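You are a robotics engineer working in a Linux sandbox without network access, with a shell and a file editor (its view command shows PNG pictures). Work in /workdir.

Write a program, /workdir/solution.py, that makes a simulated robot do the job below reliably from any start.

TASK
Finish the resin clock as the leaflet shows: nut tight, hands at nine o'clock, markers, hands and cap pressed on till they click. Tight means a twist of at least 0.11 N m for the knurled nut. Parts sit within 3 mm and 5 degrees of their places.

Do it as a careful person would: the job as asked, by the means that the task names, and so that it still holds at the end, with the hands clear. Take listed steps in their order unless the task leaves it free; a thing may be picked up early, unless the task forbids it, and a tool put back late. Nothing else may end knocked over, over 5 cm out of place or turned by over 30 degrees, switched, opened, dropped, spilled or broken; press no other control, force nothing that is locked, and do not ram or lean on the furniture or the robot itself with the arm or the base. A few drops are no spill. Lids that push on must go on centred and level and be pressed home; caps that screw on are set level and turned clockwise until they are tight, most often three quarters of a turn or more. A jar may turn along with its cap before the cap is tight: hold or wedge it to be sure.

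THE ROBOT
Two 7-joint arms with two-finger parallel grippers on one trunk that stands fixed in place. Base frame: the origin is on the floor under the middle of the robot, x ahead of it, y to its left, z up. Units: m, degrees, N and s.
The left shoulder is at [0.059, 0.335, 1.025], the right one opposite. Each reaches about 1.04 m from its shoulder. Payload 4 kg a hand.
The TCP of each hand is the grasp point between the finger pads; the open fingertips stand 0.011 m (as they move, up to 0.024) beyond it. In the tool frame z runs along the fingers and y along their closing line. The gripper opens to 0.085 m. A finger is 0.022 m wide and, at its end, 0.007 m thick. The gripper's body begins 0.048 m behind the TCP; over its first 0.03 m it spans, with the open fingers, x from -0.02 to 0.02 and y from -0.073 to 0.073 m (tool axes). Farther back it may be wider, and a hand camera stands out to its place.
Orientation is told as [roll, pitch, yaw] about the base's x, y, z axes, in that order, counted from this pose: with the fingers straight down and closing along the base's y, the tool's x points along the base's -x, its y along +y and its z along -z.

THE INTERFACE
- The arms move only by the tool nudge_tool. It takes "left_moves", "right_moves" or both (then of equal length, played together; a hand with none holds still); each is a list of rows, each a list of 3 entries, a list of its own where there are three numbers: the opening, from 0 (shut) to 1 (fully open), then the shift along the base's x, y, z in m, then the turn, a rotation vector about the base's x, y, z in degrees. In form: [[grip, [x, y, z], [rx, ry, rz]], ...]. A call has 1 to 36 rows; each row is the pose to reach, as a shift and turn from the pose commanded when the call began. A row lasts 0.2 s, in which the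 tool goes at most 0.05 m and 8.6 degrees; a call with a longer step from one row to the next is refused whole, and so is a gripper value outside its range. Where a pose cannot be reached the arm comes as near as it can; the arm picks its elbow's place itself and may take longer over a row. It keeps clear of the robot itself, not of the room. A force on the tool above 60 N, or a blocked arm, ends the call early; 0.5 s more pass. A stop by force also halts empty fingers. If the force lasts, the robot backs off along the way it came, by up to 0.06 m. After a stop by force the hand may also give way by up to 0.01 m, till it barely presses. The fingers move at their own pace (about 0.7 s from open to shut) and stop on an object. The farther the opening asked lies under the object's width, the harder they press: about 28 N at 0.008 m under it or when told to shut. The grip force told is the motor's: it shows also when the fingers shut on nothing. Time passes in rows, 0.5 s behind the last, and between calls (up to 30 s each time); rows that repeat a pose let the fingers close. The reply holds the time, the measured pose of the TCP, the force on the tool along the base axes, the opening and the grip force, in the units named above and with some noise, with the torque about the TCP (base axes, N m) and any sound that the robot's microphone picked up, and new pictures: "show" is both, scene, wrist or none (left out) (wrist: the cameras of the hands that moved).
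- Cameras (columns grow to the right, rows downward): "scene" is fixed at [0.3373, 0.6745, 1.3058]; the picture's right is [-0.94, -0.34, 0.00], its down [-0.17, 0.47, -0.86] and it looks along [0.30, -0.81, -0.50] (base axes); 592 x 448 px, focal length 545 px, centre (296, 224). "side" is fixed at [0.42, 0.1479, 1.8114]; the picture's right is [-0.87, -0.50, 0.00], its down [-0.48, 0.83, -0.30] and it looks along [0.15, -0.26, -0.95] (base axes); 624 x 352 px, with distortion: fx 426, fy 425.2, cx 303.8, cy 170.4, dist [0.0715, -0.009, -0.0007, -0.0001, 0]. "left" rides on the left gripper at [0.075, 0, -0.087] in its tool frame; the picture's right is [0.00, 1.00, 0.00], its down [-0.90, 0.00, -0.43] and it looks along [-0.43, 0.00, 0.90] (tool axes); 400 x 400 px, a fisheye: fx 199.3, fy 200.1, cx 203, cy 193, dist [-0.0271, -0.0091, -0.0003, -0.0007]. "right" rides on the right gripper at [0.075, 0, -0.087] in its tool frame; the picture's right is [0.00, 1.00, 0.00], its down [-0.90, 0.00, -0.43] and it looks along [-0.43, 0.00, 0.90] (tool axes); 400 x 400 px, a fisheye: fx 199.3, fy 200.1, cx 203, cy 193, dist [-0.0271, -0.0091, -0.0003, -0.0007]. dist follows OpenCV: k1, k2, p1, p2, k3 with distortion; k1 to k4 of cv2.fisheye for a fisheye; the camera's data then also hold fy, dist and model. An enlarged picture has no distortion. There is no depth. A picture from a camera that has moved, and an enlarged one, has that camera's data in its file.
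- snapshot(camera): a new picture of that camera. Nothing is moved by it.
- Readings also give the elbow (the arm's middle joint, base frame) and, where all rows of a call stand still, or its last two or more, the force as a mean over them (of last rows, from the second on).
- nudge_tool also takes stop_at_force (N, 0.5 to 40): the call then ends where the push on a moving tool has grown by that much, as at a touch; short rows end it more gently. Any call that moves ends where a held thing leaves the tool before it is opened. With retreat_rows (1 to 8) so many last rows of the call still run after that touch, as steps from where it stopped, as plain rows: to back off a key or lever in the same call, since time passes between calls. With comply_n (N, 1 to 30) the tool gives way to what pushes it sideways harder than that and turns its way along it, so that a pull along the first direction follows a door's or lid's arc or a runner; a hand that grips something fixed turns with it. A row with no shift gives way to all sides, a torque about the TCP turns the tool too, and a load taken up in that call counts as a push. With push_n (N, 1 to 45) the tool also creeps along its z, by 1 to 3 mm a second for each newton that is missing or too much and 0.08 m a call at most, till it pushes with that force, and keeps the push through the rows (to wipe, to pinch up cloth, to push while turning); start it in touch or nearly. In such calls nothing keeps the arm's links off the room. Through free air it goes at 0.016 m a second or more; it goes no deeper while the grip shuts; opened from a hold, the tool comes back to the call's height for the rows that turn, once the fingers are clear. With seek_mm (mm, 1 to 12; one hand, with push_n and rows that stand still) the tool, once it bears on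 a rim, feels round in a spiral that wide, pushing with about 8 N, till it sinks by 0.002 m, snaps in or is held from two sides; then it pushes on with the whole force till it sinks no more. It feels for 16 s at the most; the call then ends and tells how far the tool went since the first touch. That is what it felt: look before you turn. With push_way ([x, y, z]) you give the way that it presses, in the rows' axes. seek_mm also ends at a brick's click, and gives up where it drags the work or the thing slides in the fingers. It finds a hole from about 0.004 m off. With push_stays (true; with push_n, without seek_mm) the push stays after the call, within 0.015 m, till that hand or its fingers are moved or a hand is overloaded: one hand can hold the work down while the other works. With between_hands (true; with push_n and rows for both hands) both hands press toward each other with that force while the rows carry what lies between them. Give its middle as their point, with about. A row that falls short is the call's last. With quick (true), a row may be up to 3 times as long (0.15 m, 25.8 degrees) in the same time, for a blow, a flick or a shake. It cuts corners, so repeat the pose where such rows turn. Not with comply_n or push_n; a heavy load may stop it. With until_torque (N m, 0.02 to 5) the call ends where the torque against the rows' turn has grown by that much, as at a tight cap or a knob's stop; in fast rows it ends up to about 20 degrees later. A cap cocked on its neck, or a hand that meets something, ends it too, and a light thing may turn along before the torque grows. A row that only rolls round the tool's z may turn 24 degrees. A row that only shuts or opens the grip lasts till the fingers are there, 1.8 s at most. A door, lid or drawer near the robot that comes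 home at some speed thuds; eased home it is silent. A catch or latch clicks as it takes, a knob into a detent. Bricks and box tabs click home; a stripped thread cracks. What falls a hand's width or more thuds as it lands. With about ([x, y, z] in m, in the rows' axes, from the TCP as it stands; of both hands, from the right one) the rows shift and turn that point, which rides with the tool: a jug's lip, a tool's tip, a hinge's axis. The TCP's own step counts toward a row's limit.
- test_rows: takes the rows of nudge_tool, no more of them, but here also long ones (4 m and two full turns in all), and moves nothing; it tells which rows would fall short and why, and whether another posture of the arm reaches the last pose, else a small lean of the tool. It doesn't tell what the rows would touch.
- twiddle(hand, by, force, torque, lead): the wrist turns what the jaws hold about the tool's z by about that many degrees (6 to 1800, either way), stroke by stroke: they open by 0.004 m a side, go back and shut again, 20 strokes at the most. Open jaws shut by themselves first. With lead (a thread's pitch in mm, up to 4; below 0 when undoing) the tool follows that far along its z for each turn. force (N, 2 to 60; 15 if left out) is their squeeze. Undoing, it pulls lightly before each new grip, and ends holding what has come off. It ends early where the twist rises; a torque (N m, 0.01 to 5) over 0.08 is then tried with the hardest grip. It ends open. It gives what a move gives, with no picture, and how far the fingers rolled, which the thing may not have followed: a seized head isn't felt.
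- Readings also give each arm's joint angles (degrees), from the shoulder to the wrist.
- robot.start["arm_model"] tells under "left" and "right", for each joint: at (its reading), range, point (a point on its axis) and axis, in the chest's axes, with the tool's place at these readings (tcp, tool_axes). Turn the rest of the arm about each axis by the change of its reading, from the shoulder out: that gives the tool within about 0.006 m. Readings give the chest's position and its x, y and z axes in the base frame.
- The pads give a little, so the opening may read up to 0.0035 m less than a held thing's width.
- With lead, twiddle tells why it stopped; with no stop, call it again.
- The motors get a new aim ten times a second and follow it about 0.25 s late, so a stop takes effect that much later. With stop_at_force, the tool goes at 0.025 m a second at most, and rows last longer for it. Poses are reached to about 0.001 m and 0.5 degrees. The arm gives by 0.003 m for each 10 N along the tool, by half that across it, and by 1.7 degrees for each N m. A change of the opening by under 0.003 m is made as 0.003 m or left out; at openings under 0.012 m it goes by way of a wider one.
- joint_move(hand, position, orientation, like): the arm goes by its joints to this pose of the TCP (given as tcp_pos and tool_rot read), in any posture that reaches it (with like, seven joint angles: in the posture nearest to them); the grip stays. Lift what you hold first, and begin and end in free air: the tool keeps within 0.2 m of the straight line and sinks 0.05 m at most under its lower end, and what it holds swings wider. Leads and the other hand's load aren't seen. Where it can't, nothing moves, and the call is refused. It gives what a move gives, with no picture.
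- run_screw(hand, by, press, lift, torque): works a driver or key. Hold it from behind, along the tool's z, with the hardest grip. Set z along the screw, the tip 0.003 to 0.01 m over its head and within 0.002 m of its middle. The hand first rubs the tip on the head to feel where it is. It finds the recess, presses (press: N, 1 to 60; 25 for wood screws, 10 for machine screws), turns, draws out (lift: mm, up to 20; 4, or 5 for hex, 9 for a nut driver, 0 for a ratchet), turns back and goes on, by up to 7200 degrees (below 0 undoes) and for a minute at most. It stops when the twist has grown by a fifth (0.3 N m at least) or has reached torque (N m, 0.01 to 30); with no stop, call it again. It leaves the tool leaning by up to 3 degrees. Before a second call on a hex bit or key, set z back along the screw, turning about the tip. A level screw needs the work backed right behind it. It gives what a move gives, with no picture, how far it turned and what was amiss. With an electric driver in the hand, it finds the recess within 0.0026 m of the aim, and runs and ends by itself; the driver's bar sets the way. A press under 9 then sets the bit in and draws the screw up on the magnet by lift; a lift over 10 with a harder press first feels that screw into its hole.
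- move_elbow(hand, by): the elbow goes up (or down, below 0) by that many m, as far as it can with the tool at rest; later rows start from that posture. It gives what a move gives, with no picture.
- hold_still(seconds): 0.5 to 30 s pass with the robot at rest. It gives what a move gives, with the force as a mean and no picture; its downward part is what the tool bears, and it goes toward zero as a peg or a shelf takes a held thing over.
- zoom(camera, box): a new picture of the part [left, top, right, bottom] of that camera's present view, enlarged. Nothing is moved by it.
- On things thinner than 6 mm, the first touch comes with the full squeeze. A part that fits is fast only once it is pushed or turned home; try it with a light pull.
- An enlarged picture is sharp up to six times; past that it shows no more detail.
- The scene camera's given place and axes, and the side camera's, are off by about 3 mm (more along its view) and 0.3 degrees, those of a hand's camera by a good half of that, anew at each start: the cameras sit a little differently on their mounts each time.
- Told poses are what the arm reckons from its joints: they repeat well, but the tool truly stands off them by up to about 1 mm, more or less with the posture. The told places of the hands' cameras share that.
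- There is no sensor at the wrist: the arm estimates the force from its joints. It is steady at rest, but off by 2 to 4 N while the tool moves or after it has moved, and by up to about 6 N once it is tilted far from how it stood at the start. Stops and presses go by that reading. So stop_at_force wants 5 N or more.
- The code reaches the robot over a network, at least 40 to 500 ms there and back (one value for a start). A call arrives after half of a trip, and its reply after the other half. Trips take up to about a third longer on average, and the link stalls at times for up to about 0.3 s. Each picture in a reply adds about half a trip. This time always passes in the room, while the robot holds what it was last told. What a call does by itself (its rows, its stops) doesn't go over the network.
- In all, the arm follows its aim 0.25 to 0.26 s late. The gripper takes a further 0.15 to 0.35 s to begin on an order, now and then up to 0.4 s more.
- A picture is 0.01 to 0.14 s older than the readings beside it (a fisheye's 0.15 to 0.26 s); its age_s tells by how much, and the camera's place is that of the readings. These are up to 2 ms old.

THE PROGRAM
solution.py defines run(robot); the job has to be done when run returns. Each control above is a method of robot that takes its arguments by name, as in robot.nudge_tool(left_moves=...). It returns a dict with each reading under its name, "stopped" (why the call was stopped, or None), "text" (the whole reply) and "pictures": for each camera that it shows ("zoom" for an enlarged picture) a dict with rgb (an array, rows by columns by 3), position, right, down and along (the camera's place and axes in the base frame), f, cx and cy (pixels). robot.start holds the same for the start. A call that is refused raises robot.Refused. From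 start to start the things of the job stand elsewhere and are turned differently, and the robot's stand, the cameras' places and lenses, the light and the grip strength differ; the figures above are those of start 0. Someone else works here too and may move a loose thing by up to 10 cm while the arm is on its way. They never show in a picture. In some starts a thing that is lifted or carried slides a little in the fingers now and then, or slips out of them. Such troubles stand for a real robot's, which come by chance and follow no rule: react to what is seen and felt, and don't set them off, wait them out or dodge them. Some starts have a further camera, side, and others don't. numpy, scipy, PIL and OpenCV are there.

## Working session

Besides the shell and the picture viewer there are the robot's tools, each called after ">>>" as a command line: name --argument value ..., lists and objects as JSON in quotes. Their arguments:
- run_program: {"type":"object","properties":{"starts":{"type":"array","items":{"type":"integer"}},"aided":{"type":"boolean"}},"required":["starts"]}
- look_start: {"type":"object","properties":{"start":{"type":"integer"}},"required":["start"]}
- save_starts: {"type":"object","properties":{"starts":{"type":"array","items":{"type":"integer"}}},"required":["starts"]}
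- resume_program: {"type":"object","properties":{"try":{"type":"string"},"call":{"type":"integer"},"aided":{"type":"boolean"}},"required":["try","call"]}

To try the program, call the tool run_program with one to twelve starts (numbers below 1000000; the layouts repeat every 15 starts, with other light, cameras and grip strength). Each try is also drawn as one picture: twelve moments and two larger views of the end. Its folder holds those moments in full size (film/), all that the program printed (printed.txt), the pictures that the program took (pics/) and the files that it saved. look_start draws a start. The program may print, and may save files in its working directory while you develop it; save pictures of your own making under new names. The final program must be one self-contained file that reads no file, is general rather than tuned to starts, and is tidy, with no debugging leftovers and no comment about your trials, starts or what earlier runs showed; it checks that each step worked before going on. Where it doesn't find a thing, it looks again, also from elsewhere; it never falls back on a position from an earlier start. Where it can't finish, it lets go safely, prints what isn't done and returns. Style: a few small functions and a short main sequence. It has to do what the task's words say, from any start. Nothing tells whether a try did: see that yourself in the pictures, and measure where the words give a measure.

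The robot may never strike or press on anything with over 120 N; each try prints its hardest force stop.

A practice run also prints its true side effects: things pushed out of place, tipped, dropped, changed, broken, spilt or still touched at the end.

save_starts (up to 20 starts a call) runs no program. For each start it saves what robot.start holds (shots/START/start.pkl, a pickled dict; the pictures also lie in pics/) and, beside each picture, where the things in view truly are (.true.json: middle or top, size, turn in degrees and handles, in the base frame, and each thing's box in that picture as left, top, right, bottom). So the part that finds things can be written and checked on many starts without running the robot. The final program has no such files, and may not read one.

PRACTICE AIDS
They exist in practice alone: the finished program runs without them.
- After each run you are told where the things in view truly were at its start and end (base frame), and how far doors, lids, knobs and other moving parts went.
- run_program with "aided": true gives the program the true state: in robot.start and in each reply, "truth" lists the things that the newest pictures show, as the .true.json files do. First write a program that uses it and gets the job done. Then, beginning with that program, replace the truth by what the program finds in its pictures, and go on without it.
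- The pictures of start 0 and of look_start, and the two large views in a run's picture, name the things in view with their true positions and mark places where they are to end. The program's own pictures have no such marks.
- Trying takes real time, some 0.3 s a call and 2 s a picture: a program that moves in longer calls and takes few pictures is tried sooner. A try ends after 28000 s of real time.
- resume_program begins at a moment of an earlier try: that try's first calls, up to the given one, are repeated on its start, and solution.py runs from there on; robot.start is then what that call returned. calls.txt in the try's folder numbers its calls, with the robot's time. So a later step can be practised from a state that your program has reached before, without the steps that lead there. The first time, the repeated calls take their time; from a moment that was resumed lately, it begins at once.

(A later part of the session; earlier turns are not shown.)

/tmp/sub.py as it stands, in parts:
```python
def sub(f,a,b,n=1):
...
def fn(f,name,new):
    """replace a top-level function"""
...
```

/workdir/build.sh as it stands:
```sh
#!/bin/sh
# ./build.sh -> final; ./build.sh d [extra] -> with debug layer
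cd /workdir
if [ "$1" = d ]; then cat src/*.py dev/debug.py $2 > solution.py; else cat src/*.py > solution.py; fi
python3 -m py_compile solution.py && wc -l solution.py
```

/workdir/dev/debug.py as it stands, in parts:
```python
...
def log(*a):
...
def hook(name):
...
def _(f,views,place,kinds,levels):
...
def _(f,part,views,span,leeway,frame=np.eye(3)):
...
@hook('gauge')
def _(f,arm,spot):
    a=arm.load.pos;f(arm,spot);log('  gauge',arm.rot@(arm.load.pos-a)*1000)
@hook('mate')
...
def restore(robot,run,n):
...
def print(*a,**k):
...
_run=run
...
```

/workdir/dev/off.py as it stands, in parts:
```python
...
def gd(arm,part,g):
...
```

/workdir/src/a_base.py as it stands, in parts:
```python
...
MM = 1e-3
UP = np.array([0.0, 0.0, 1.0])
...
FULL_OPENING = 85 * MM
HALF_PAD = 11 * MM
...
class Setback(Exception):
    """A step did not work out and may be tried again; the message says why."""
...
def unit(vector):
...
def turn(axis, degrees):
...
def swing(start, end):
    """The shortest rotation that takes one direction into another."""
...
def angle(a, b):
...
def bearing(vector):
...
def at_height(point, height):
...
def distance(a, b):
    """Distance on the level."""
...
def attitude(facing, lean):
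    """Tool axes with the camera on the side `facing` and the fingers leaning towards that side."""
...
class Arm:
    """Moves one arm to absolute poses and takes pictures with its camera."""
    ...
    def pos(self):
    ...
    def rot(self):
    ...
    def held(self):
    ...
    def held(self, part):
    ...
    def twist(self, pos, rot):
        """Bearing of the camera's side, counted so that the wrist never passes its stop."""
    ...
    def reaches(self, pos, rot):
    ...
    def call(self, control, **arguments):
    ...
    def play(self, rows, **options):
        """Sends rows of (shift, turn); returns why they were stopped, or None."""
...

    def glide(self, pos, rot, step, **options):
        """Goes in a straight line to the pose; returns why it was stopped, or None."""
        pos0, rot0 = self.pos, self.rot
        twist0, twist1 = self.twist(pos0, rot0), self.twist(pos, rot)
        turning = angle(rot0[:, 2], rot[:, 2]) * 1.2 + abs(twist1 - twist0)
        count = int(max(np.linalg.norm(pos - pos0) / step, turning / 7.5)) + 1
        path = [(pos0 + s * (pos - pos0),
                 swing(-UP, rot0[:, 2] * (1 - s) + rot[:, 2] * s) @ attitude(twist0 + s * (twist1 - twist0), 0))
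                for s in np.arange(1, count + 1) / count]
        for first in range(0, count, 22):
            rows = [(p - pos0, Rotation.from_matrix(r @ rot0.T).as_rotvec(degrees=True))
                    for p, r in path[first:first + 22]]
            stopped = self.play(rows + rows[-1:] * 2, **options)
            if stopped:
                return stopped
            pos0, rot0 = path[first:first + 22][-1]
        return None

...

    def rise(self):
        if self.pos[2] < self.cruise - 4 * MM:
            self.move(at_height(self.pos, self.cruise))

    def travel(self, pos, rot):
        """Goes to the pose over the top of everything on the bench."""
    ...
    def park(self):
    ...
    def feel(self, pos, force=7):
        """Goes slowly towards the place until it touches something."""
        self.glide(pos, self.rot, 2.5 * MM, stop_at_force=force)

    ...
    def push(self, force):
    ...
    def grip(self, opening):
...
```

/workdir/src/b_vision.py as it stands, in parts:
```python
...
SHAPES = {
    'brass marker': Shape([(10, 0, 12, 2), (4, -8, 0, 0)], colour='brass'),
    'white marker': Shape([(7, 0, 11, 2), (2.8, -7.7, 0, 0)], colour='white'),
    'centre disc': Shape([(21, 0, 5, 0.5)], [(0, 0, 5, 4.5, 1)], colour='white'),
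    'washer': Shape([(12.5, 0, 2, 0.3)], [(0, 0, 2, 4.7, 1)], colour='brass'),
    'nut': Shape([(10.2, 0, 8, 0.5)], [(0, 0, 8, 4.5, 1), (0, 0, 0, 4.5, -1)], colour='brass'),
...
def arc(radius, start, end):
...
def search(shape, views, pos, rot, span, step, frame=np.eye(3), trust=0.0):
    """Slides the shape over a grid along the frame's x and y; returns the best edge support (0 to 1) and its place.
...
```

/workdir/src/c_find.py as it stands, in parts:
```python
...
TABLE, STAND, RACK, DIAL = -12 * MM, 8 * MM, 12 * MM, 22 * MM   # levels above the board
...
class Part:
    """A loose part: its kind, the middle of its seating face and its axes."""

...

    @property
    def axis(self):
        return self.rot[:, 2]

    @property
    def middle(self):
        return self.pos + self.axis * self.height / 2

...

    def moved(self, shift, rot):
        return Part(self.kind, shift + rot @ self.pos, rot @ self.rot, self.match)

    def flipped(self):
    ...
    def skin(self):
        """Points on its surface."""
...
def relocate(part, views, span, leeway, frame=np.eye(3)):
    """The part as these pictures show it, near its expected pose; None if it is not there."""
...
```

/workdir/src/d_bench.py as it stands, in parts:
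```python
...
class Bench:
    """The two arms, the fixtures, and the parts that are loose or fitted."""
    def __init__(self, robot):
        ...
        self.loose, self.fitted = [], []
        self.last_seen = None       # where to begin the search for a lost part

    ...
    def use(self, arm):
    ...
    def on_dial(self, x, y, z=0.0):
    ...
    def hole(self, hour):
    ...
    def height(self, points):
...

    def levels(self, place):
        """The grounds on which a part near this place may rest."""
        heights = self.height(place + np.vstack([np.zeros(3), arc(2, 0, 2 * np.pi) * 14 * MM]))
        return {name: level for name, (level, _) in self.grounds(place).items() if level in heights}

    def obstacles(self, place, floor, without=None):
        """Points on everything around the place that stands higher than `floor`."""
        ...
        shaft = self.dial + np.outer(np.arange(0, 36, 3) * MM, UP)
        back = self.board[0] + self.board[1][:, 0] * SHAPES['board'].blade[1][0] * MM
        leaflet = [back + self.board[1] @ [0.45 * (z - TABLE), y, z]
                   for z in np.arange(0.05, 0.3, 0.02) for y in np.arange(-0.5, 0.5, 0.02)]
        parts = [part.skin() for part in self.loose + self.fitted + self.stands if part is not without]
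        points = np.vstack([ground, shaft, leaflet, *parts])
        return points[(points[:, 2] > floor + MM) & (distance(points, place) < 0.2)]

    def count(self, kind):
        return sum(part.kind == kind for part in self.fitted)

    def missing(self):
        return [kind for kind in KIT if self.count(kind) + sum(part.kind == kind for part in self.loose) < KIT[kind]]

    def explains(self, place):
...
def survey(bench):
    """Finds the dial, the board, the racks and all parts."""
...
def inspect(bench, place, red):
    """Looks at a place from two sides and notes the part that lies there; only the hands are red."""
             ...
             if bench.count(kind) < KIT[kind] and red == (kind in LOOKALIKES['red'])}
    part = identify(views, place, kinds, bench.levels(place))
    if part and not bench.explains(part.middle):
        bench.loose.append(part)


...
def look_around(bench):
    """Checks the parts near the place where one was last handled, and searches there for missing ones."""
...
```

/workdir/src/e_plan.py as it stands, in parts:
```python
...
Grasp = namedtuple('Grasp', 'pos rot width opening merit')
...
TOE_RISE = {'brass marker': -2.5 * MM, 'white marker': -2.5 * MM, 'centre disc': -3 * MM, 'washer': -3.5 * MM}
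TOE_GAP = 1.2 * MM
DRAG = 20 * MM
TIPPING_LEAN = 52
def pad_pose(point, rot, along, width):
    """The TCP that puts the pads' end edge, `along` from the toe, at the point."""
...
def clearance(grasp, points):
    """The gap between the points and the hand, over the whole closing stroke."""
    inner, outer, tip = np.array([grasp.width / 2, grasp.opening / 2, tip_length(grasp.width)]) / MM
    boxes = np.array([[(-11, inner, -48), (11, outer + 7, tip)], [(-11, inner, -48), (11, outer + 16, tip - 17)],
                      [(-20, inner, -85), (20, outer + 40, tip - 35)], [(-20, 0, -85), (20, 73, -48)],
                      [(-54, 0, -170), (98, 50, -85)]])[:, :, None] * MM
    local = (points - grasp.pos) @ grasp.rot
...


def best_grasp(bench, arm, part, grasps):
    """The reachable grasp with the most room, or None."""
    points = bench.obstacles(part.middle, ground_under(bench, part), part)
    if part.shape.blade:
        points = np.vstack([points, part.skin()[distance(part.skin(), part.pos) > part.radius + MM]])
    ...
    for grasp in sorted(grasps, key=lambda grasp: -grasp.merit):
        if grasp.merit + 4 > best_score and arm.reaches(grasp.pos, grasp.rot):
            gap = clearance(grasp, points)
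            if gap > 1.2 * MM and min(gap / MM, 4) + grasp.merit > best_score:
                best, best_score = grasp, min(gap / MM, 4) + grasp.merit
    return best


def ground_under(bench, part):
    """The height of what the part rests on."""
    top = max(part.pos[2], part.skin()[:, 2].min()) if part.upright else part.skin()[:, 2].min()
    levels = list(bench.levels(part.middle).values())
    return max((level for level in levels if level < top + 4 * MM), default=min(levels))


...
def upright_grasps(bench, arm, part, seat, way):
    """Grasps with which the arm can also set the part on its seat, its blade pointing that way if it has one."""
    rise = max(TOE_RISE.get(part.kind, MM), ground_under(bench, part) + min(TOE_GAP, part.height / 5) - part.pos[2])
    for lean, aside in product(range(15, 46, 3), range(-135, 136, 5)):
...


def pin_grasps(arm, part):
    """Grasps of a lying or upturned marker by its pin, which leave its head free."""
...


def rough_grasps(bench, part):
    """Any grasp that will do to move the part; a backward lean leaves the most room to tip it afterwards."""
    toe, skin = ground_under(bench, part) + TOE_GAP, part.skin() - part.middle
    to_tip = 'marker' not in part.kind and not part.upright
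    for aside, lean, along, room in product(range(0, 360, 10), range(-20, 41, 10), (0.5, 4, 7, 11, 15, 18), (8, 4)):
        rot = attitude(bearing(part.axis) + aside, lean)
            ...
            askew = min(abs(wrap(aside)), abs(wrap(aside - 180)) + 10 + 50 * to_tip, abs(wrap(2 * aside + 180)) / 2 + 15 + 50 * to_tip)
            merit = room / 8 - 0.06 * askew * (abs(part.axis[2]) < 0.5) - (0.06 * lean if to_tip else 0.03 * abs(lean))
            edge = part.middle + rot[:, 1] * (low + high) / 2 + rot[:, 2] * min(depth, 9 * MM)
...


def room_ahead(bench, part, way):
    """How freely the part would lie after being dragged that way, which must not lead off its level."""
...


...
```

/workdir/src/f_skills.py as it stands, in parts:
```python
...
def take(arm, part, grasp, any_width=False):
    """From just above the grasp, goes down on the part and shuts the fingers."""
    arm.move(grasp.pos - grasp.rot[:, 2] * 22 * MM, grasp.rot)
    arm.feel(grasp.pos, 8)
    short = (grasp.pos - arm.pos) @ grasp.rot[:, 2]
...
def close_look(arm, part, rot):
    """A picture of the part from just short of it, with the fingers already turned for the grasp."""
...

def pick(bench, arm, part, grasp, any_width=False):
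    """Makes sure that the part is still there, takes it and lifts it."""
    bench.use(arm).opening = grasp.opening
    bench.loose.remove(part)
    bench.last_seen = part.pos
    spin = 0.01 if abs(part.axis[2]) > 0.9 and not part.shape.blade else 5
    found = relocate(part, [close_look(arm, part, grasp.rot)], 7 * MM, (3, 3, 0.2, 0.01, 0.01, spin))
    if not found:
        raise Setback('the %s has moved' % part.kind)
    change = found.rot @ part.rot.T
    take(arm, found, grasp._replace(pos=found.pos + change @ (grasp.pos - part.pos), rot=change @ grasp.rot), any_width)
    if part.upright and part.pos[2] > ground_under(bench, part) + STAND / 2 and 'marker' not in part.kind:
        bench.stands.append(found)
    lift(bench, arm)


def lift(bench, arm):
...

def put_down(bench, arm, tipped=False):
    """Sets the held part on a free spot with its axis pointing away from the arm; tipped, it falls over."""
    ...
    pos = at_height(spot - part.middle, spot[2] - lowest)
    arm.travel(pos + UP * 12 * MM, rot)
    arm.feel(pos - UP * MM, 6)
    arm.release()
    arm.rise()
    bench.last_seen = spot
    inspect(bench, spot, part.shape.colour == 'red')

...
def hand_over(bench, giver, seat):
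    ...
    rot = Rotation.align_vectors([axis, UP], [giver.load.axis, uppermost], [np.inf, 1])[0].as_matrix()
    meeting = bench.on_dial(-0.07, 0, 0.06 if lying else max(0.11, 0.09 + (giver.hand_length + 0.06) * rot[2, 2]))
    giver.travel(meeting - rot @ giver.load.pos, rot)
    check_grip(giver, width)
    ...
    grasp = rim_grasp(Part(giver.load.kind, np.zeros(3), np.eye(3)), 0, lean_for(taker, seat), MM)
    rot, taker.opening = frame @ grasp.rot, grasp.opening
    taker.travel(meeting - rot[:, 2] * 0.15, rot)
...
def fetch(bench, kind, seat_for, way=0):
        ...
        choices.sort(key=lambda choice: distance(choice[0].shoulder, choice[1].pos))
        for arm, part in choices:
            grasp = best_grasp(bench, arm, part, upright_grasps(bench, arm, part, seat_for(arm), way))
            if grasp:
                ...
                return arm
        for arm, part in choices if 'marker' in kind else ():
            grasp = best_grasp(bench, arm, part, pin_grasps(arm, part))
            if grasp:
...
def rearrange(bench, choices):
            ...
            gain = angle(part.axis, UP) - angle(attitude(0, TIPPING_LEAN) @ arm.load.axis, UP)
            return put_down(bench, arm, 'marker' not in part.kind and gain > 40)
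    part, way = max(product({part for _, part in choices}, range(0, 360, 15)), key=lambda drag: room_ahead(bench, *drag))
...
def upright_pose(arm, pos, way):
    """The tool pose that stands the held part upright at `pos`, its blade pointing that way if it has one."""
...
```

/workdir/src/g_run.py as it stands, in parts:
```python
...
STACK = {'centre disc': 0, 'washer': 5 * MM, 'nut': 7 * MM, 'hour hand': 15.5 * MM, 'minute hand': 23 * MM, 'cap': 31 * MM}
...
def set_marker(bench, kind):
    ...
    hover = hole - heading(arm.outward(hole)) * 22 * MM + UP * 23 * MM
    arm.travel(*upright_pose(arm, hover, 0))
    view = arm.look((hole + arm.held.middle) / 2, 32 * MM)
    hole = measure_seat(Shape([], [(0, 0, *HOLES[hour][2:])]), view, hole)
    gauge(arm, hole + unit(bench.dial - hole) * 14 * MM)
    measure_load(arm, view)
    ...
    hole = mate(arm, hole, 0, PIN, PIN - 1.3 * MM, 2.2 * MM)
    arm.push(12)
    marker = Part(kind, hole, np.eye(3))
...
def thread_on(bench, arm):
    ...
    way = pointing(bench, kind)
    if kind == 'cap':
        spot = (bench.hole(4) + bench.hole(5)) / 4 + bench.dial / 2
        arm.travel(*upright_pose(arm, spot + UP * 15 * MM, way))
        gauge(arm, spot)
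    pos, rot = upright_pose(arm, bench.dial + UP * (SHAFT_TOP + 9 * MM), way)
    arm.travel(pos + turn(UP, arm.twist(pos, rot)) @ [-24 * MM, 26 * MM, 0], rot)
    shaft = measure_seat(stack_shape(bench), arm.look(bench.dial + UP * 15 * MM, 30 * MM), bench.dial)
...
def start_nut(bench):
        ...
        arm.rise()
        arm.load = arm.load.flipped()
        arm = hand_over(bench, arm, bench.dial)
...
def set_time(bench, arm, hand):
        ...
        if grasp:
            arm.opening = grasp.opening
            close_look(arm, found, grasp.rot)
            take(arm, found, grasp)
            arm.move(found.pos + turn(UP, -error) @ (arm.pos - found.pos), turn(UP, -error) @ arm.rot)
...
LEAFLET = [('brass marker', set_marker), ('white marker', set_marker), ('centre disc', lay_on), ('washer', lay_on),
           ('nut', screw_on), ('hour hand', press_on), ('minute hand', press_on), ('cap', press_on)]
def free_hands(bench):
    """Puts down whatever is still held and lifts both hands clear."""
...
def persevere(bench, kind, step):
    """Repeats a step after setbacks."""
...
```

```bash
cd /workdir; for f in runs/02[2-7]*/log.txt; do if grep -q "left the tool" $f; then echo "#### $f"; grep -n -B4 -A7 '!!.*left the tool' $f | grep -v '~' | cut -c1-170 | sed 's/; the commanded pose.*//' ; fi; done | head -190
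```

```text
#### runs/022_start3/log.txt
25-158/246 pick right brass marker [ 588.8 -350.8  759.6]U m0.74 twist 0 lean 15 open 30 
26-161/251   relocate brass marker [ 588.6 -350.9  759.4]U m0.83 shift [-0.2 -0.2 -0.1] turn 0.0 truth: err[-0.4  0.1 -0.6] tilt0
27-164/257   take right off [-0.3  0.0 -0.3] w19.7 F [ 0.2 -0.3 -1.7]
29:165/258 !! brass marker: stopped in row 4 (right hand): the held thing left the tool
30-166/260 take_stock 0.09 missing ['brass marker']
31-166/260 CRASH Traceback (most recent call last):
32-  File "solution.py", line 1373, in run
33-    try: (globals().get('experiment') or _run)(Spy(robot))
35-  File "solution.py", line 1266, in run
36-    persevere(bench, kind, step)
#### runs/022_start9/log.txt
98-358/545 pick left white marker [519.9  78.6 745.3]L38/-0 m0.62 twist 69 lean 0 open 16 
99-362/554   relocate white marker [518.8  78.7 745.4]L36/-0 m0.88 shift [-1.1  0.1  0.1] turn 1.8 truth: err[-0.9 -0.3 -1.6] tilt92
100-365/559   take left off [ 0.2  0.3 -0.2] w5.7 F [-0.6 -1.2 -0.4]
102:366/560 !! white marker: stopped in row 5 (left hand): the held thing left the tool
103-367/562 take_stock 0.09 missing ['white marker', 'nut']
104-367/562 CRASH Traceback (most recent call last):
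105-  File "solution.py", line 1373, in run
106-    try: (globals().get('experiment') or _run)(Spy(robot))
108-  File "solution.py", line 1266, in run
109-    persevere(bench, kind, step)
#### runs/025_start4/log.txt
296-1137/2325 pick right cap [ 744.8 -241.6  757.3]L93/-0 m0.71 twist 85 lean 0 open 22 rough
297-1140/2331   relocate cap [ 744.8 -241.3  757.3]L93/-0 m0.65 shift [-0.0  0.3 -0.0] turn 0.3 truth:none
298-1143/2337   take right off [-0.5 -0.6  0.4] w14.0 F [ 0.0 -0.3  0.2]
300:1144/2339 !! cap: stopped in row 4 (right hand): the held thing left the tool
301-1146/2342 take_stock 0.09 missing ['cap']
302-1152/2351 identify [ 744.4 -231.4] cap [ 744.5 -231.2  753.1]U m0.82 truth:none
303-1152/2351 stock done; missing []
304-1152/2351 pick right cap [ 744.5 -231.2  753.1]U m0.82 twist 60 lean 15 open 24 
305-1155/2356   relocate cap [ 744.6 -231.6  753.1]U m0.68 shift [ 0.1 -0.4 -0.0] turn 0.0 truth:none
306-1158/2362   take right off [ 0.9 -0.0  0.3] w14.0 F [-0.8 -0.1 -0.8]
307-1166/2376   gauge [-0.0 -0.0 -1.7]
#### runs/027_start26/log.txt
117-443/815 hand_over from left load axis [-0.2  0.0  1.0]
118-448/829   relocate white marker [ 659.2 -129.7  927.3]L-91/-1 m0.96 shift [-0.8 -0.1 -0.7] turn 0.8 truth: err[ 0.2 -1.3  0.3] tilt90
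119-451/836   take right off [-0.3  0.3  0.1] w13.6 F [-2.8 -3.2  6.4]
121:456/849 !! white marker: stopped in row 7 (right hand): the held thing left the tool
122-457/850 take_stock 0.09 missing ['white marker']
124-463/860 identify [ 806.7 -134.8] None truth:none
125-467/867 identify [ 606.8 -141.3] None truth:brass marker err[-15.2 -11.3   6.0] tilt0 BAD
126-471/875 identify [ 729.5 -211.0] None truth:none
127-475/881 identify [ 755.6 -241.7] None truth:none
128-479/888 identify [ 756.5 -202.6] None truth:none
--
157-566/1070   relocate white marker [596.0  77.0 759.0]L162/-1 m0.80 shift [-0.2 -0.2  0.0] turn 0.2 truth: err[-0.5  0.5  0.0] tilt92
158-569/1076   take left off [ 0.3 -0.4 -0.0] w13.6 F [-1.0 -0.6  2.7]
159-571/1080 put_down left tip False
161:572/1082 !! white marker: stopped in row 6 (left hand): the held thing left the tool
162-573/1083 take_stock 0.09 missing ['white marker']
163-579/1092 identify [707.5  40.6] white marker [709.6  40.6 759.4]L-175/-1 m0.73 truth: err[-0.0  0.4  0.3] tilt92
164-584/1104 identify [728.0 -45.9] None truth:brass marker err[ -2.0 -23.9   6.0] tilt0 BAD
165-588/1111 identify [745.7  -8.7] None truth:brass marker err[15.7 13.3  6.0] tilt0 BAD
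166-588/1111 stock done; missing ['white marker']
167-588/1111 pick left white marker [654.2 190.2 758.8]L22/-1 m0.75 twist 35 lean 0 open 22 rough
168-592/1123   relocate white marker [653.8 189.8 758.9]L21/-1 m0.91 shift [-0.4 -0.3  0.0] turn 1.2 truth: err[ 0.4 -0.6 -0.2] tilt92
#### runs/027_start28/log.txt
138-522/994 hand_over from left load axis [1.0 0.0 0.0]
139-527/1005   relocate white marker [ 660.3 -130.6  834.1]L-93/44 m0.91 shift [-0.2  0.2  0.3] turn 1.9 truth: err[ 0.3  1.2 -0.8] tilt47
140-530/1011   take right off [-0.7  0.3 -0.0] w13.6 F [-1.6  0.0  0.7]
142:534/1022 !! white marker: stopped in row 8 (right hand): the held thing left the tool
143-535/1023 take_stock 0.09 missing ['white marker']
144-543/1042 identify [ 810.0 -133.5] None truth:none
145-547/1048 identify [730.0 -48.8] white marker [716.5 -52.2 780.9]L-69/-0 m0.73 truth: err[ 0.1 -0.8 -0.1] tilt92
146-547/1048 stock done; missing []
147-547/1048 pick right white marker [716.5 -52.2 780.9]L-69/-0 m0.73 twist -91 lean 0 open 22 rough
148-550/1056   relocate white marker [716.3 -52.0 781.0]L-69/-0 m0.91 shift [-0.1  0.2  0.0] turn 0.5 truth: err[-0.1 -0.6 -0.1] tilt92
149-553/1063   take right off [ 0.2 -0.6  0.3] w13.6 F [ 0.0 -2.0  1.5]
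--
180-649/1249   relocate white marker [663.1 101.9 758.3]L-58/-0 m0.85 shift [ 0.1 -0.6  0.0] turn 0.2 truth: err[-0.0 -0.5 -0.7] tilt92
181-652/1255   take left off [ 0.7  0.1 -0.2] w20.1 F [0.2 0.6 2.8]
182-654/1258 put_down left tip False
184:655/1260 !! white marker: stopped in row 4 (left hand): the held thing left the tool
185-660/1267 identify [717.8 168.4] white marker [718.0 174.0 758.9]L-93/-1 m0.80 truth: err[-0.1  0.3 -0.1] tilt92
186-660/1267 take_stock 0.09 missing ['white marker']
187-666/1278 identify [661.9 124.5] white marker [664.9 121.0 758.2]L151/-0 m0.74 truth: err[-0.5  0.8 -0.8] tilt92
188-666/1278 stock done; missing []
189-666/1278 pick left white marker [664.9 121.0 758.2]L151/-0 m0.74 twist -0 lean -10 open 24 rough
190-669/1285   relocate white marker [664.4 121.3 758.2]L152/-0 m0.79 shift [-0.5  0.3  0.0] turn 1.9 truth: err[-1.1  1.1 -0.8] tilt92
191-672/1292   take left off [0.3 0.5 0.1] w13.6 F [ 1.1 -0.5  0.4]
--
267-906/1925 pick right minute hand [ 770.1 -352.0  760.8]U m0.74 yaw-89.9 twist -90 lean 15 open 28 
268-909/1932   relocate minute hand [ 770.3 -352.1  760.7]U m0.75 yaw-90.0 shift [ 0.1 -0.1 -0.1] turn 0.0 truth:none
269-912/1939   take right off [-0.4 -0.2 -0.4] w18.0 F [-1.7  0.1 -1.3]
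271:914/1942 !! minute hand: stopped in row 5 (right hand): the held thing left the tool
272-919/1951 identify [ 856.5 -300.7] cap [ 856.2 -300.5  752.5]U m0.85 truth:none
273-919/1951 take_stock 0.09 missing ['minute hand']
274-925/1960 identify [ 761.8 -267.5] minute hand [ 760.2 -269.4  772.2]U m0.65 yaw-96.3 truth:none
275-925/1960 stock done; missing []
276-925/1960 pick right minute hand [ 760.2 -269.4  772.2]U m0.65 yaw-96.3 twist -95 lean 15 open 28 
277-928/1968   relocate minute hand [ 760.2 -270.0  772.2]U m0.65 yaw-96.2 shift [ 0.0 -0.6 -0.1] turn 0.0 truth:none
278-931/1975   take right off [ 0.2 -0.1 -0.7] w16.8 F [-2.6  0.0 -1.7]
280:932/1976 !! minute hand: stopped in row 2 (right hand): the held thing left the tool
281-938/1986 identify [ 856.2 -300.5] cap [ 856.5 -300.4  752.5]U m0.84 truth:none
282-938/1986 take_stock 0.09 missing ['minute hand']
283-944/1995 identify [ 761.5 -268.2] minute hand [ 759.9 -268.7  773.1]U m0.63 yaw-95.8 truth:none
284-944/1995 stock done; missing []
285-944/1995 pick right minute hand [ 759.9 -268.7  773.1]U m0.63 yaw-95.8 twist -95 lean 15 open 28 
286-947/2003   relocate minute hand [ 759.4 -270.3  773.0]U m0.60 yaw-95.5 shift [-0.5 -1.6 -0.1] turn 0.0 truth:none
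```

```bash
cd /workdir; cat dev/lay.py; for i in 0 1 2 3 4 5 6 7 8 9 10 11 12 14; do python3 dev/lay.py $i 2>/dev/null | cut -c1-420; done | head -70
```

```text
import json,glob,sys
for s in map(int,sys.argv[1:]):
    th={}
    for f in glob.glob(f'/workdir/shots/{s}/pics/*.true.json'):
        for t in json.load(open(f))['things']: th[(t['name'],tuple(t['centre']))]=t
    if not th: print(s,'none');continue
    yc=[k[1][1] for k in th if k[0]=='centre disc'][0]-0.21
    print(s,'yc %.2f'%yc,' '.join('%s(%d,%d,%d %s%s)'%(k[0][0],k[1][0]*1000,round((k[1][1]-yc)*1000),k[1][2]*1000-740,'U' if t['tilt']<20 else 'D' if t['tilt']>160 else 'L',int(t['yaw']) if 20<=t['tilt']<=160 else '') for k,t in sorted(th.items()) if k[0] in('brass marker','white marker','knurled nut')))
0 yc -0.13 b(527,-281,10 L78) b(599,-379,22 U) b(603,-191,22 U) b(626,-449,10 U) k(769,410,10 L-3) w(555,233,19 L-16) w(557,200,19 L84) w(590,373,19 L70) w(606,310,19 L42) w(664,343,19 L54) w(695,205,25 U) w(695,255,25 U) w(741,288,19 L72)
1 yc -0.13 b(562,-249,22 U) b(563,-189,22 U) b(589,-321,22 U) b(641,-423,10 L177) k(765,342,16 U) w(583,223,19 L23) w(630,355,25 U) w(650,181,19 L63) w(657,323,19 L-137) w(695,205,25 U) w(716,239,19 L68) w(723,366,19 L-154) w(747,289,19 L-8)
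2 yc -0.13 b(506,-238,10 D) b(575,-195,22 U) b(578,-311,22 U) b(591,-361,22 U) k(745,323,16 U) w(562,245,19 L155) w(574,425,7 L129) w(584,188,19 L-162) w(630,305,25 U) w(661,414,9 D) w(695,205,25 U) w(695,305,25 U) w(722,275,19 L170)
3 yc 0.02 b(574,-168,22 U) b(589,-371,22 U) b(601,-257,22 U) b(655,-422,10 U) k(789,423,4 D) w(536,215,9 D) w(564,282,19 L-54) w(591,238,19 L-52) w(606,378,19 L-102) w(654,411,7 L46) w(695,205,25 U) w(695,255,25 U) w(737,274,19 L-168)
4 yc -0.08 b(533,-316,10 L91) b(568,-226,22 U) b(582,-283,22 U) b(655,-176,22 U) k(785,345,16 U) w(542,217,9 D) w(584,284,19 L8) w(598,321,19 L-22) w(665,171,19 L31) w(695,205,25 U) w(695,305,25 U) w(721,251,19 L-63) w(725,358,19 L57)
5 yc -0.08 b(531,-159,10 U) b(563,-418,10 L-176) b(604,-197,22 U) b(653,-303,22 U) k(751,470,4 U) w(572,208,19 L-66) w(592,274,19 L-117) w(610,425,9 D) w(660,320,19 L0) w(695,205,25 U) w(695,255,25 U) w(749,322,19 L2) w(759,385,19 L101)
6 yc -0.18 b(557,-251,22 U) b(560,-368,22 U) b(568,-129,22 U) b(573,-323,22 U) k(757,376,16 U) w(535,136,9 D) w(580,383,19 L100) w(604,293,19 L-94) w(656,220,19 L-69) w(665,302,19 L-61) w(673,243,19 L98) w(695,205,25 U) w(695,355,25 U)
7 yc -0.18 b(507,-178,10 D) b(515,-245,10 D) b(580,-447,10 D) b(586,-302,22 U) k(780,394,16 U) w(556,294,19 L-71) w(563,357,19 L-9) w(615,155,19 L8) w(630,255,25 U) w(661,226,19 L112) w(695,205,25 U) w(730,350,19 L-26) w(739,293,19 L-136)
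8 yc -0.13 b(567,-236,22 U) b(580,-193,22 U) b(590,-321,22 U) b(630,-305,26 U) k(785,371,16 U) w(577,330,19 L84) w(580,367,19 L36) w(604,184,19 L16) w(649,261,19 L-10) w(670,449,9 D) w(695,205,25 U) w(720,263,19 L108) w(723,312,19 L-168)
9 yc -0.08 b(553,-373,22 U) b(553,-261,22 U) b(560,-336,22 U) b(607,-163,22 U) k(784,373,16 U) w(521,160,7 L139) w(540,232,10 D) w(625,419,7 L-136) w(630,305,25 U) w(660,233,19 L-14) w(669,397,19 L-169) w(695,205,25 U) w(727,284,19 L-90)
10 yc -0.13 b(560,-153,22 U) b(575,-285,22 U) b(590,-249,22 U) b(660,-351,22 L-78) k(732,346,16 U) w(563,279,19 L78) w(569,145,19 L-159) w(656,237,19 L-74) w(660,360,19 L135) w(695,205,25 U) w(695,255,25 U) w(695,355,25 U) w(722,309,19 L-76)
11 yc -0.13 b(554,-169,22 U) b(583,-265,22 U) b(589,-437,10 D) b(630,-305,26 U) k(736,343,16 U) w(534,243,7 L-83) w(540,321,9 D) w(594,204,19 L160) w(654,323,19 L19) w(657,446,9 D) w(695,205,25 U) w(695,255,25 U) w(695,305,25 U)
12 yc -0.08 b(591,-234,22 U) b(593,-277,22 U) b(629,-166,22 L2) b(633,-386,22 U) k(686,441,4 U) w(577,321,19 L-99) w(599,236,19 L-44) w(610,153,19 L-69) w(630,305,25 U) w(657,243,19 L-49) w(695,205,25 U) w(695,305,25 U) w(744,322,19 L-126)
14 yc 0.02 b(556,-325,22 U) b(575,-217,22 U) b(581,-396,22 U) b(606,-272,22 U) k(734,324,16 U) w(536,144,7 L-173) w(579,284,19 L-57) w(616,426,9 D) w(630,305,25 U) w(671,372,19 L-117) w(695,205,25 U) w(695,255,25 U) w(695,305,25 U)
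```

```bash
cd /workdir; cp -r src /tmp/src_027; cat dev/sub.py; cat dev/off.py; cat > /tmp/p1.py <<'EOF'
exec(open('/workdir/dev/sub.py').read())
A,C,D,E,F,G=['/workdir/src/%s.py'%n for n in('a_base','c_find','d_bench','e_plan','f_skills','g_run')]
s=open(A).read()
i=s.index("    def glide(self");j=s.index("    def rise(self)")
s=s[:i]+'''    def route(self, pos, rot, step):
        """Poses along the straight way from the present pose to this one."""
        pos0, rot0 = self.pos, self.rot
        twist0, twist1 = self.twist(pos0, rot0), self.twist(pos, rot)
        turning = angle(rot0[:, 2], rot[:, 2]) * 1.2 + abs(twist1 - twist0)
        count = int(max(np.linalg.norm(pos - pos0) / step, turning / 7.5)) + 1
        return [(pos0, rot0)] + [
            (pos0 + s * (pos - pos0),
             swing(-UP, rot0[:, 2] * (1 - s) + rot[:, 2] * s) @ attitude(twist0 + s * (twist1 - twist0), 0))
            for s in np.arange(1, count + 1) / count]

    def follow(self, route, **options):
        """Goes through the poses. Only a touch that the options ask for may stop it."""
        for first in range(0, len(route) - 1, 22):
            (pos0, rot0), *poses = route[first:first + 23]
            rows = [(pos - pos0, Rotation.from_matrix(rot @ rot0.T).as_rotvec(degrees=True)) for pos, rot in poses]
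            stopped = self.play(rows + rows[-1:] * 2, **options)
            if stopped and options:
                return
            if stopped:
                raise Setback(stopped)

    def move(self, pos, rot=None):
        self.follow(self.route(pos, self.rot if rot is None else rot, 40 * MM))

'''+s[j:]
s=s.replace("self.glide(pos, self.rot, 2.5 * MM, stop_at_force=force)","self.follow(self.route(pos, self.rot, 2.5 * MM), stop_at_force=force)")
open(A,'w').write(s)
EOF
python3 /tmp/p1.py
```

```text
def sub(f,a,b,n=1):
    f='/workdir/'+f;s=open(f).read();assert s.count(a)>=1,(f,a);open(f,'w').write(s.replace(a,b) if n==0 else s.replace(a,b,n))
def fn(f,name,new):
    """replace a top-level function"""
    import re
    f='/workdir/'+f;s=open(f).read();m=re.search(r'^def %s\(.*?(?=^\S|\Z)'%name,s,re.S|re.M) ;assert m,name
    a=m.start();m2=re.search(r'\n\n\n|\Z',s[a:]);b=a+m2.start()
    open(f,'w').write(s[:a]+new.strip('\n')+(s[b:] if s[b:].strip() else '\n'))
"""offline bench from a saved state"""
import sys,pickle,time;A=sys.argv[1:];sys.argv=['x']
exec(open('/workdir/dev/v.py').read().split("if __name__")[0])
D=open('/workdir/dev/debug.py').read();exec(D[D.index('def desc'):D.index('def keep')]);DBG=dict(n=0);exec(D[D.index('def restore'):D.index('def carry_on')])
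np.set_printoptions(suppress=True,linewidth=200,precision=1,floatmode='fixed')
class Fake: start=pickle.load(open('/workdir/shots/0/start.pkl','rb'))
def gd(arm,part,g):
    if g is None: return 'None'
    l=(part.middle-g.pos)@g.rot*1000
    return '%s facing %.0f lean %.0f along %.1f depth %.1f w %.1f open %.1f'%(arm.name,bearing(g.rot[:,0]),90-angle(g.rot[:,0],UP),l[0]+11,tip_length(g.width)*1000-l[2],g.width*1000,g.opening*1000)
```

```bash
cd /workdir; cat > /tmp/p2.py <<'EOF'
exec(open('/workdir/dev/sub.py').read())
C,D,E,F,G=['src/%s.py'%n for n in('c_find','d_bench','e_plan','f_skills','g_run')]
sub(C,'''    def moved(self, shift, rot):''','''    @property
    def needs_tipping(self):
        """Only a marker can be taken while it lies on its side."""
        return not self.upright and ('marker' not in self.kind or self.axis[2] < -0.5)

    def moved(self, shift, rot):''')
sub(D,'''        self.last_seen = None ''','''        self.tried = []             # grasps that were used; a part that is still there needs another one
        self.last_seen = None ''')
sub(D,'''    def levels(self, place):
        """The grounds on which a part near this place may rest."""
        heights = self.height(place + np.vstack([np.zeros(3), arc(2, 0, 2 * np.pi) * 14 * MM]))''','''    def levels(self, place, reach):
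        """The grounds within reach of this place, by name."""
        heights = self.height(place + np.vstack([np.zeros(3), arc(2, 0, 2 * np.pi) * reach]))''')
sub(D,'''        back = self.board[0] + self.board[1][:, 0] * SHAPES['board'].blade[1][0] * MM
        leaflet = [back + self.board[1] @ [0.45 * (z - TABLE), y, z]
                   for z in np.arange(0.05, 0.3, 0.02) for y in np.arange(-0.5, 0.5, 0.02)]
        parts = [part.skin() for part in self.loose + self.fitted + self.stands if part is not without]
        points = np.vstack([ground, shaft, leaflet, *parts])
        return points[(points[:, 2] > floor + MM) & (distance(points, place) < 0.2)]
''','''        parts = [part.skin() for part in self.loose + self.fitted + self.stands if part is not without]
        points = np.vstack([ground, shaft, *parts])
        return points[(points[:, 2] > floor + MM) & (distance(points, place) < 0.2)]

    def leaflet(self):
        """Points on the leaflet, which leans backwards behind the board."""
        back = self.board[0] + self.board[1][:, 0] * SHAPES['board'].blade[1][0] * MM
        return np.array([back + self.board[1] @ [0.45 * (z - TABLE), y, z]
                         for z in np.arange(0.05, 0.3, 0.02) for y in np.arange(-0.5, 0.5, 0.02)])
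''')
sub(D,'''bench.levels(place))
    if part and not bench.explains(part.middle):
        bench.loose.append(part)''','''bench.levels(place, 14 * MM))
    if part and not bench.explains(part.middle):
        bench.loose.append(part)
    return part''')
sub(E,'''    boxes = np.array([[(-11, inner, -48), (11, outer + 7, tip)], [(-11, inner, -48), (11, outer + 16, tip - 17)],
                      [(-20, inner, -85), (20, outer + 40, tip - 35)], [(-20, 0, -85), (20, 73, -48)],
                      [(-54, 0, -170), (98, 50, -85)]])[:, :, None] * MM''','''    boxes = np.array([[(-11, inner, -48), (11, outer + 7, tip)], [(-8, inner, -48), (8, outer + 14.5, tip - 6)],
                      [(-11, inner, -48), (11, outer + 16, tip - 17)], [(-20, inner, -85), (20, outer + 40, tip - 35)],
                      [(-20, 0, -85), (20, 73, -48)], [(-54, 0, -170), (98, 50, -85)]])[:, :, None] * MM''')
sub(E,'''    points = bench.obstacles(part.middle, ground_under(bench, part), part)
    if part.shape.blade:''','''    points = np.vstack([bench.obstacles(part.middle, ground_under(bench, part), part), bench.leaflet()])
    if part.shape.blade:''')
sub(E,'''        if grasp.merit + 4 > best_score and arm.reaches(grasp.pos, grasp.rot):
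            gap = clearance(grasp, points)
            if gap > 1.2 * MM and min(gap / MM, 4) + grasp.merit > best_score:
                best, best_score = grasp, min(gap / MM, 4) + grasp.merit
    return best''','''        if grasp.merit + 4 > best_score and arm.reaches(grasp.pos, grasp.rot):
            gap = clearance(grasp, points)
            repeats = sum(distance(old.pos, grasp.pos) < 8 * MM and abs(old.rot[:, 1] @ grasp.rot[:, 1]) > 0.9
                          for old in bench.tried)
            score = min(gap / MM, 4) + grasp.merit - 2 * repeats
            if gap > 1.2 * MM and repeats < 2 and score > best_score:
                best, best_score = grasp, score
    return best''')
sub(E,'''bench.levels(part.middle).values()''','''bench.levels(part.middle, 4 * MM).values()''')
sub(E,'''min(TOE_GAP, part.height / 5)''','''min(TOE_GAP, part.height / 2 - 1.3 * MM)''')
fn(E,'pin_grasps','''
def pin_grasps(part):
    """Grasps of a lying marker by its pin, which leave its head free."""
    width = 2 * part.shape.cylinders[1][0] * MM
    edge = part.pos - part.axis * 2 * MM - UP * 5.5 * MM
    for side, room in product((1, -1), (10, 6.5)) if 'marker' in part.kind and abs(part.axis[2]) < 0.2 else ():
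        rot = attitude(bearing(part.axis * side), 0)
        yield Grasp(pad_pose(edge, rot, HALF_PAD * (1 + side), width), rot, width, width + room * MM, side + room / 4)
''')
sub(E,'''    to_tip = 'marker' not in part.kind and not part.upright
''','''    to_tip = part.needs_tipping
''')
sub(E,'''def room_ahead(''','''def carrying_height(bench, arm, pos, rot):
    """The height at which the TCP takes the held part and the fingers clear over everything near this pose."""
    toes = [pos - pad_pose(np.zeros(3), rot, along, arm.width) for along in (0, 2 * HALF_PAD)]
    load = np.vstack([arm.load.moved(pos, rot).skin(), toes])
    around = bench.obstacles(load.mean(0), 0)
    aside = np.maximum(KDTree(load[:, :2]).query(around[:, :2])[0] - 25 * MM, 0)
    return pos[2] + (around[:, 2] - 0.6 * aside).max() + CARRY_GAP - load[:, 2].min()


def room_ahead(''')
sub(E,'''DRAG = 20''','''CARRY_GAP = 14 * MM
DRAG = 20''')
sub(F,'''    arm.move(grasp.pos - grasp.rot[:, 2] * 22 * MM, grasp.rot)
    arm.feel(grasp.pos, 8)''','''    arm.opening = grasp.opening
    arm.move(grasp.pos - grasp.rot[:, 2] * 22 * MM, grasp.rot)
    arm.feel(grasp.pos, 8)''')
fn(F,'pick','''
def pick(bench, arm, part, grasp, any_width=False):
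    """Makes sure that the part is still there and takes hold of it."""
    bench.use(arm).opening = grasp.opening + 7 * MM
    bench.loose.remove(part)
    bench.last_seen = part.pos
    spin = 0.01 if abs(part.axis[2]) > 0.9 and not part.shape.blade else 5
    found = relocate(part, [close_look(arm, part, grasp.rot)], 7 * MM, (3, 3, 0.2, 0.01, 0.01, spin))
    if not found:
        raise Setback('the %s has moved' % part.kind)
    change = found.rot @ part.rot.T
    bench.tried.append(grasp)
    take(arm, found, grasp._replace(pos=found.pos + change @ (grasp.pos - part.pos), rot=change @ grasp.rot), any_width)
    if part.upright and part.pos[2] > ground_under(bench, part) + STAND / 2 and 'marker' not in part.kind:
        bench.stands.append(found)
''')
fn(F,'lift','''
def carry(bench, arm, pos, rot):
    """Takes the held part to the pose slowly and just clear of the bench, so that it cannot fall far."""
    arm.move(at_height(arm.pos, max(arm.pos[2], carrying_height(bench, arm, arm.pos, arm.rot))))
    route = arm.route(at_height(pos, max(pos[2], carrying_height(bench, arm, pos, rot))), rot, 20 * MM)
    arm.follow(route[:1] + [(at_height(p, max(p[2], carrying_height(bench, arm, p, r))), r) for p, r in route[1:]])
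    if arm.pos[2] > pos[2] + 2 * MM:
        arm.move(pos, rot)
''')
sub(F,'''    arm.travel(pos + UP * 12 * MM, rot)''','''    carry(bench, arm, pos + UP * 12 * MM, rot)''')
sub(F,'''    inspect(bench, spot, part.shape.colour == 'red')''','''    if not inspect(bench, spot, part.shape.colour == 'red'):
        look_around(bench)''')
sub(F,'''0.06 if lying else''','''0.045 if lying else''')
sub(F,'''    giver.travel(meeting - rot @ giver.load.pos, rot)''','''    carry(bench, giver, meeting - rot @ giver.load.pos, rot)''')
sub(F,'''rot, taker.opening = frame @ grasp.rot, grasp.opening''','''rot, taker.opening = frame @ grasp.rot, grasp.opening + 7 * MM''')
sub(F,'''        for arm, part in choices if 'marker' in kind else ():
            grasp = best_grasp(bench, arm, part, pin_grasps(arm, part))''','''        for arm, part in choices:
            grasp = best_grasp(bench, arm, part, pin_grasps(part))''')
sub(F,''''marker' not in part.kind and gain > 40''','''part.needs_tipping and gain > 40''')
fn(F,'gauge','''
def gauge(bench, arm, spot, way):
    """Touches the held part on the dial, which shows how high it sits in the fingers."""
    foot = spot - UP * arm.load.shape.cylinders[-1][1] * MM
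    carry(bench, arm, *upright_pose(arm, foot + UP * 15 * MM, way))
    arm.feel(arm.pos - UP * 19 * MM, 6)
    arm.push(6)
    error = foot[2] - arm.held.pos[2]
    if abs(error) > 7 * MM:
        raise Setback('the %s has slid too far in the fingers' % arm.load.kind)
    arm.held = arm.held.moved(UP * error, np.eye(3))
    arm.move(arm.pos + UP * 4 * MM)
''')
sub(G,'''    arm.travel(*upright_pose(arm, hover, 0))''','''    carry(bench, arm, *upright_pose(arm, hover, 0))''')
sub(G,'''    gauge(arm, hole + unit(bench.dial - hole) * 14 * MM)''','''    gauge(bench, arm, hole + unit(bench.dial - hole) * 14 * MM, 0)''')
sub(G,'''    arm.push(12)''','''    arm.push(20)''')
sub(G,'''    if kind == 'cap':
        spot = (bench.hole(4) + bench.hole(5)) / 4 + bench.dial / 2
        arm.travel(*upright_pose(arm, spot + UP * 15 * MM, way))
        gauge(arm, spot)
''','''    if kind not in TOE_RISE:
        gauge(bench, arm, bench.on_dial(-45 * MM, -45 * MM), way)
''')
sub(G,'''    arm.travel(pos + turn(UP, arm.twist(pos, rot))''','''    carry(bench, arm, pos + turn(UP, arm.twist(pos, rot))''')
sub(G,'''        arm.rise()
        arm.load = arm.load.flipped()''','''        arm.load = arm.load.flipped()''')
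sub(G,'''                arm.rise()
                put_down(''','''                put_down(''')
sub(G,'''            arm.opening = grasp.opening
            close_look''','''            arm.opening = grasp.opening + 7 * MM
            close_look''')
sub('dev/debug.py','''def _(f,arm,spot):
    a=arm.load.pos;f(arm,spot)''','''def _(f,bench,arm,spot,way):
    a=arm.load.pos;f(bench,arm,spot,way)''')
EOF
python3 /tmp/p2.py && ./build.sh d; python3 - <<'EOF'
import pickle
for r in ('027_start16','027_start25','027_start26','027_start28','027_start17'):
    print(r,list(pickle.load(open('/workdir/runs/%s/states.pkl'%r,'rb'))))
EOF
ls runs | tr '\n' ' '
```

```text
1555 solution.py
027_start16 [158, 186, 215, 244, 301, 330, 359, 400, 455, 496, 554, 612, 671, 696, 720, 764, 795, 823]
027_start25 [158, 186, 215, 244, 301, 330, 359, 388, 429, 470, 529]
027_start26 [158, 186, 215, 244, 339, 369, 398, 434, 519, 561, 645, 710]
027_start28 [158, 186, 241, 299, 360, 390, 430, 471, 512, 603, 644, 724, 782, 807, 831, 875, 906]
027_start17 [158, 186, 215, 244, 285, 314, 343, 372, 412, 454, 495, 536, 577, 602, 626, 670, 701, 728]
002_start1 003_start0 004_start0 005_start0 005_start3 006_start0 007_start0 008_start0 009_start0 009_start4 009_start8 009_start9 010_start1 011_start105 012_start106 012_start107 012_start108 012_start110 012_start111 012_start112 012_start114 012_start115 012_start116 012_start118 013_start1 014_start1 015_start1 016_start1 017_start14 017_start6 018_start14 019_start1 020_start1 021_start6 022_start0 022_start1 022_start3 022_start6 022_start7 022_start9 023_start9 024_start9 025_start0 025_start1 025_start11 025_start12 025_start14 025_start2 025_start3 025_start4 025_start5 025_start6 025_start8 025_start9 026_start15 026_start18 026_start19 026_start21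 027_start16 027_start17 027_start20 027_start25 027_start26 027_start28 
```

```bash
cd /workdir; cat > /tmp/p3.py <<'EOF'
exec(open('/workdir/dev/sub.py').read())
sub('src/f_skills.py','''    arm.move(at_height(arm.pos, max(arm.pos[2], carrying_height(bench, arm, arm.pos, arm.rot))))
''','''    clear = carrying_height(bench, arm, arm.pos, arm.rot)
    if clear > arm.pos[2] + 2 * MM:
        arm.move(at_height(arm.pos, clear))
''')
EOF
python3 /tmp/p3.py; ./build.sh d; cat > /tmp/t1.py <<'EOF'
exec(open('/workdir/dev/off.py').read())
import glob
for run in ['025_start0','025_start1','025_start2','025_start3','025_start4','025_start5','025_start6','022_start7','025_start8','025_start9','027_start25','025_start11','025_start12','027_start28','025_start14']:
    try: n=min(pickle.load(open('/workdir/runs/%s/states.pkl'%run,'rb')))
    except Exception as e: print(run,'no');continue
    b=restore(Fake,run,n);out=[];t0=time.time()
    for p in b.loose:
        if 'marker' not in p.kind or p.upright: continue
        arms=sorted(b.arms,key=lambda a:distance(a.shoulder,p.pos))
        if any(best_grasp(b,a,p,pin_grasps(p)) for a in arms): out.append('pin');continue
        for a in arms:
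            g=best_grasp(b,a,p,rough_grasps(b,p))
            if g: break
        if g and p.needs_tipping:
            ax=attitude(0,TIPPING_LEAN)@(p.axis@g.rot)
            out.append('\n    D %s %s gain %.0f'%(p.kind[0],gd(a,p,g),angle(p.axis,UP)-angle(ax,UP)))
        else: out.append('rough' if g else 'DRAG')
    print(run,'%.0fs'%(time.time()-t0),' '.join(sorted(out,key=len)))
EOF
OMP_NUM_THREADS=1 python3 /tmp/t1.py
```

```text
1557 solution.py
025_start0 no
025_start1 no
025_start2 no
025_start3 no
025_start4 3s pin pin pin rough rough rough 
    D w left facing -4 lean 0 along 18.0 depth 4.6 w 14.0 open 22.0 gain 52
025_start5 no
025_start6 no
022_start7 2s pin pin pin rough rough rough 
    D b right facing 4 lean -10 along 11.0 depth 2.8 w 20.0 open 28.0 gain 62 
    D b right facing -22 lean -20 along 18.0 depth 3.1 w 20.0 open 28.0 gain 72 
    D b right facing -161 lean -20 along 15.0 depth 2.9 w 20.0 open 28.0 gain 72
025_start8 2s pin pin pin rough rough rough 
    D w left facing -76 lean -10 along 11.0 depth 2.5 w 13.9 open 21.9 gain 62
025_start9 no
027_start25 2s pin pin rough rough rough rough
025_start11 no
025_start12 2s pin pin pin pin rough rough
027_start28 6s pin pin pin pin rough rough rough rough rough 
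    D b right facing 69 lean -20 along 15.0 depth 3.0 w 20.0 open 28.0 gain 72
025_start14 no
```

```bash
cd /workdir; python3 - <<'EOF'
exec(open('/workdir/dev/sub.py').read())
sub('src/e_plan.py','(0.06 * lean if to_tip','(0.12 * lean if to_tip')
EOF
cat > dev/inject.py <<'EOF'

# ======== own fault injection: opens the fingers during a carry
import os
START=int(re.search(r'start(\d+)',os.getcwd()).group(1)) if re.search(r'start(\d+)',os.getcwd()) else 0
RNG=np.random.default_rng(START+SEED if 'SEED' in globals() else START)
INJ=dict(left={},count=None,on=False)
@hook('carry')
def _(f,bench,arm,pos,rot):
    k=arm.load.kind
    if INJ['count'] is None and INJ['left'].get(k,0)>0: INJ['count']=int(RNG.integers(1,20));INJ['left'][k]-=1
    INJ['on']=True
    try: f(bench,arm,pos,rot)
    finally: INJ['on']=False
_follow=Arm.follow
def follow(arm,route,**o):
    if INJ['on'] and INJ['count'] is not None:
        if INJ['count']>=min(len(route)-1,21): INJ['count']=max(0,INJ['count']-(len(route)-1))
        else:
            k=INJ['count'];INJ['count']=None;(p0,r0),*poses=route[:k+5]
            g=(arm.width+5*MM)/FULL_OPENING
            rows=[[float(g if i>=k-1 else 0),[float(v) for v in p-p0],[float(v) for v in Rotation.from_matrix(r@r0.T).as_rotvec(degrees=True)]] for i,(p,r) in enumerate(poses)]
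            rows+=[[float(g)]+rows[-1][1:]]*2
            arm.call(arm.robot.nudge_tool,**{arm.name+'_moves':rows})
            log('!! INJECTED drop of',arm.load.kind,'row',k,'at',arm.held.pos*1000)
            arm.opening=g*FULL_OPENING;arm.move(arm.pos+UP*.03);arm.grip(0)
            raise Setback('injected drop')
    return _follow(arm,route,**o)
Arm.follow=follow
def flat_test(robot,drops=2,kinds=('centre disc','washer','nut','hour hand','minute hand','cap')):
    b=Bench(robot);survey(b);globals()['follow_dial']=lambda b:None
    INJ['left']={k:drops for k in kinds}
    for kind,step in LEAFLET[2:]:
        try: persevere(b,kind,step)
        except Unfinished as e:
            print('UNFINISHED',e);free_hands(b);b.fitted.append(Part(kind,b.dial+UP*STACK[kind],np.eye(3)))
        INJ['count']=None
    for a in b.arms: a.park()
EOF
cat > dev/e.py <<'EOF'
def experiment(robot):
    if START>=30: flat_test(robot)
    else: _run(robot)
EOF
./build.sh d "dev/inject.py dev/e.py"
```

```text
1597 solution.py
```

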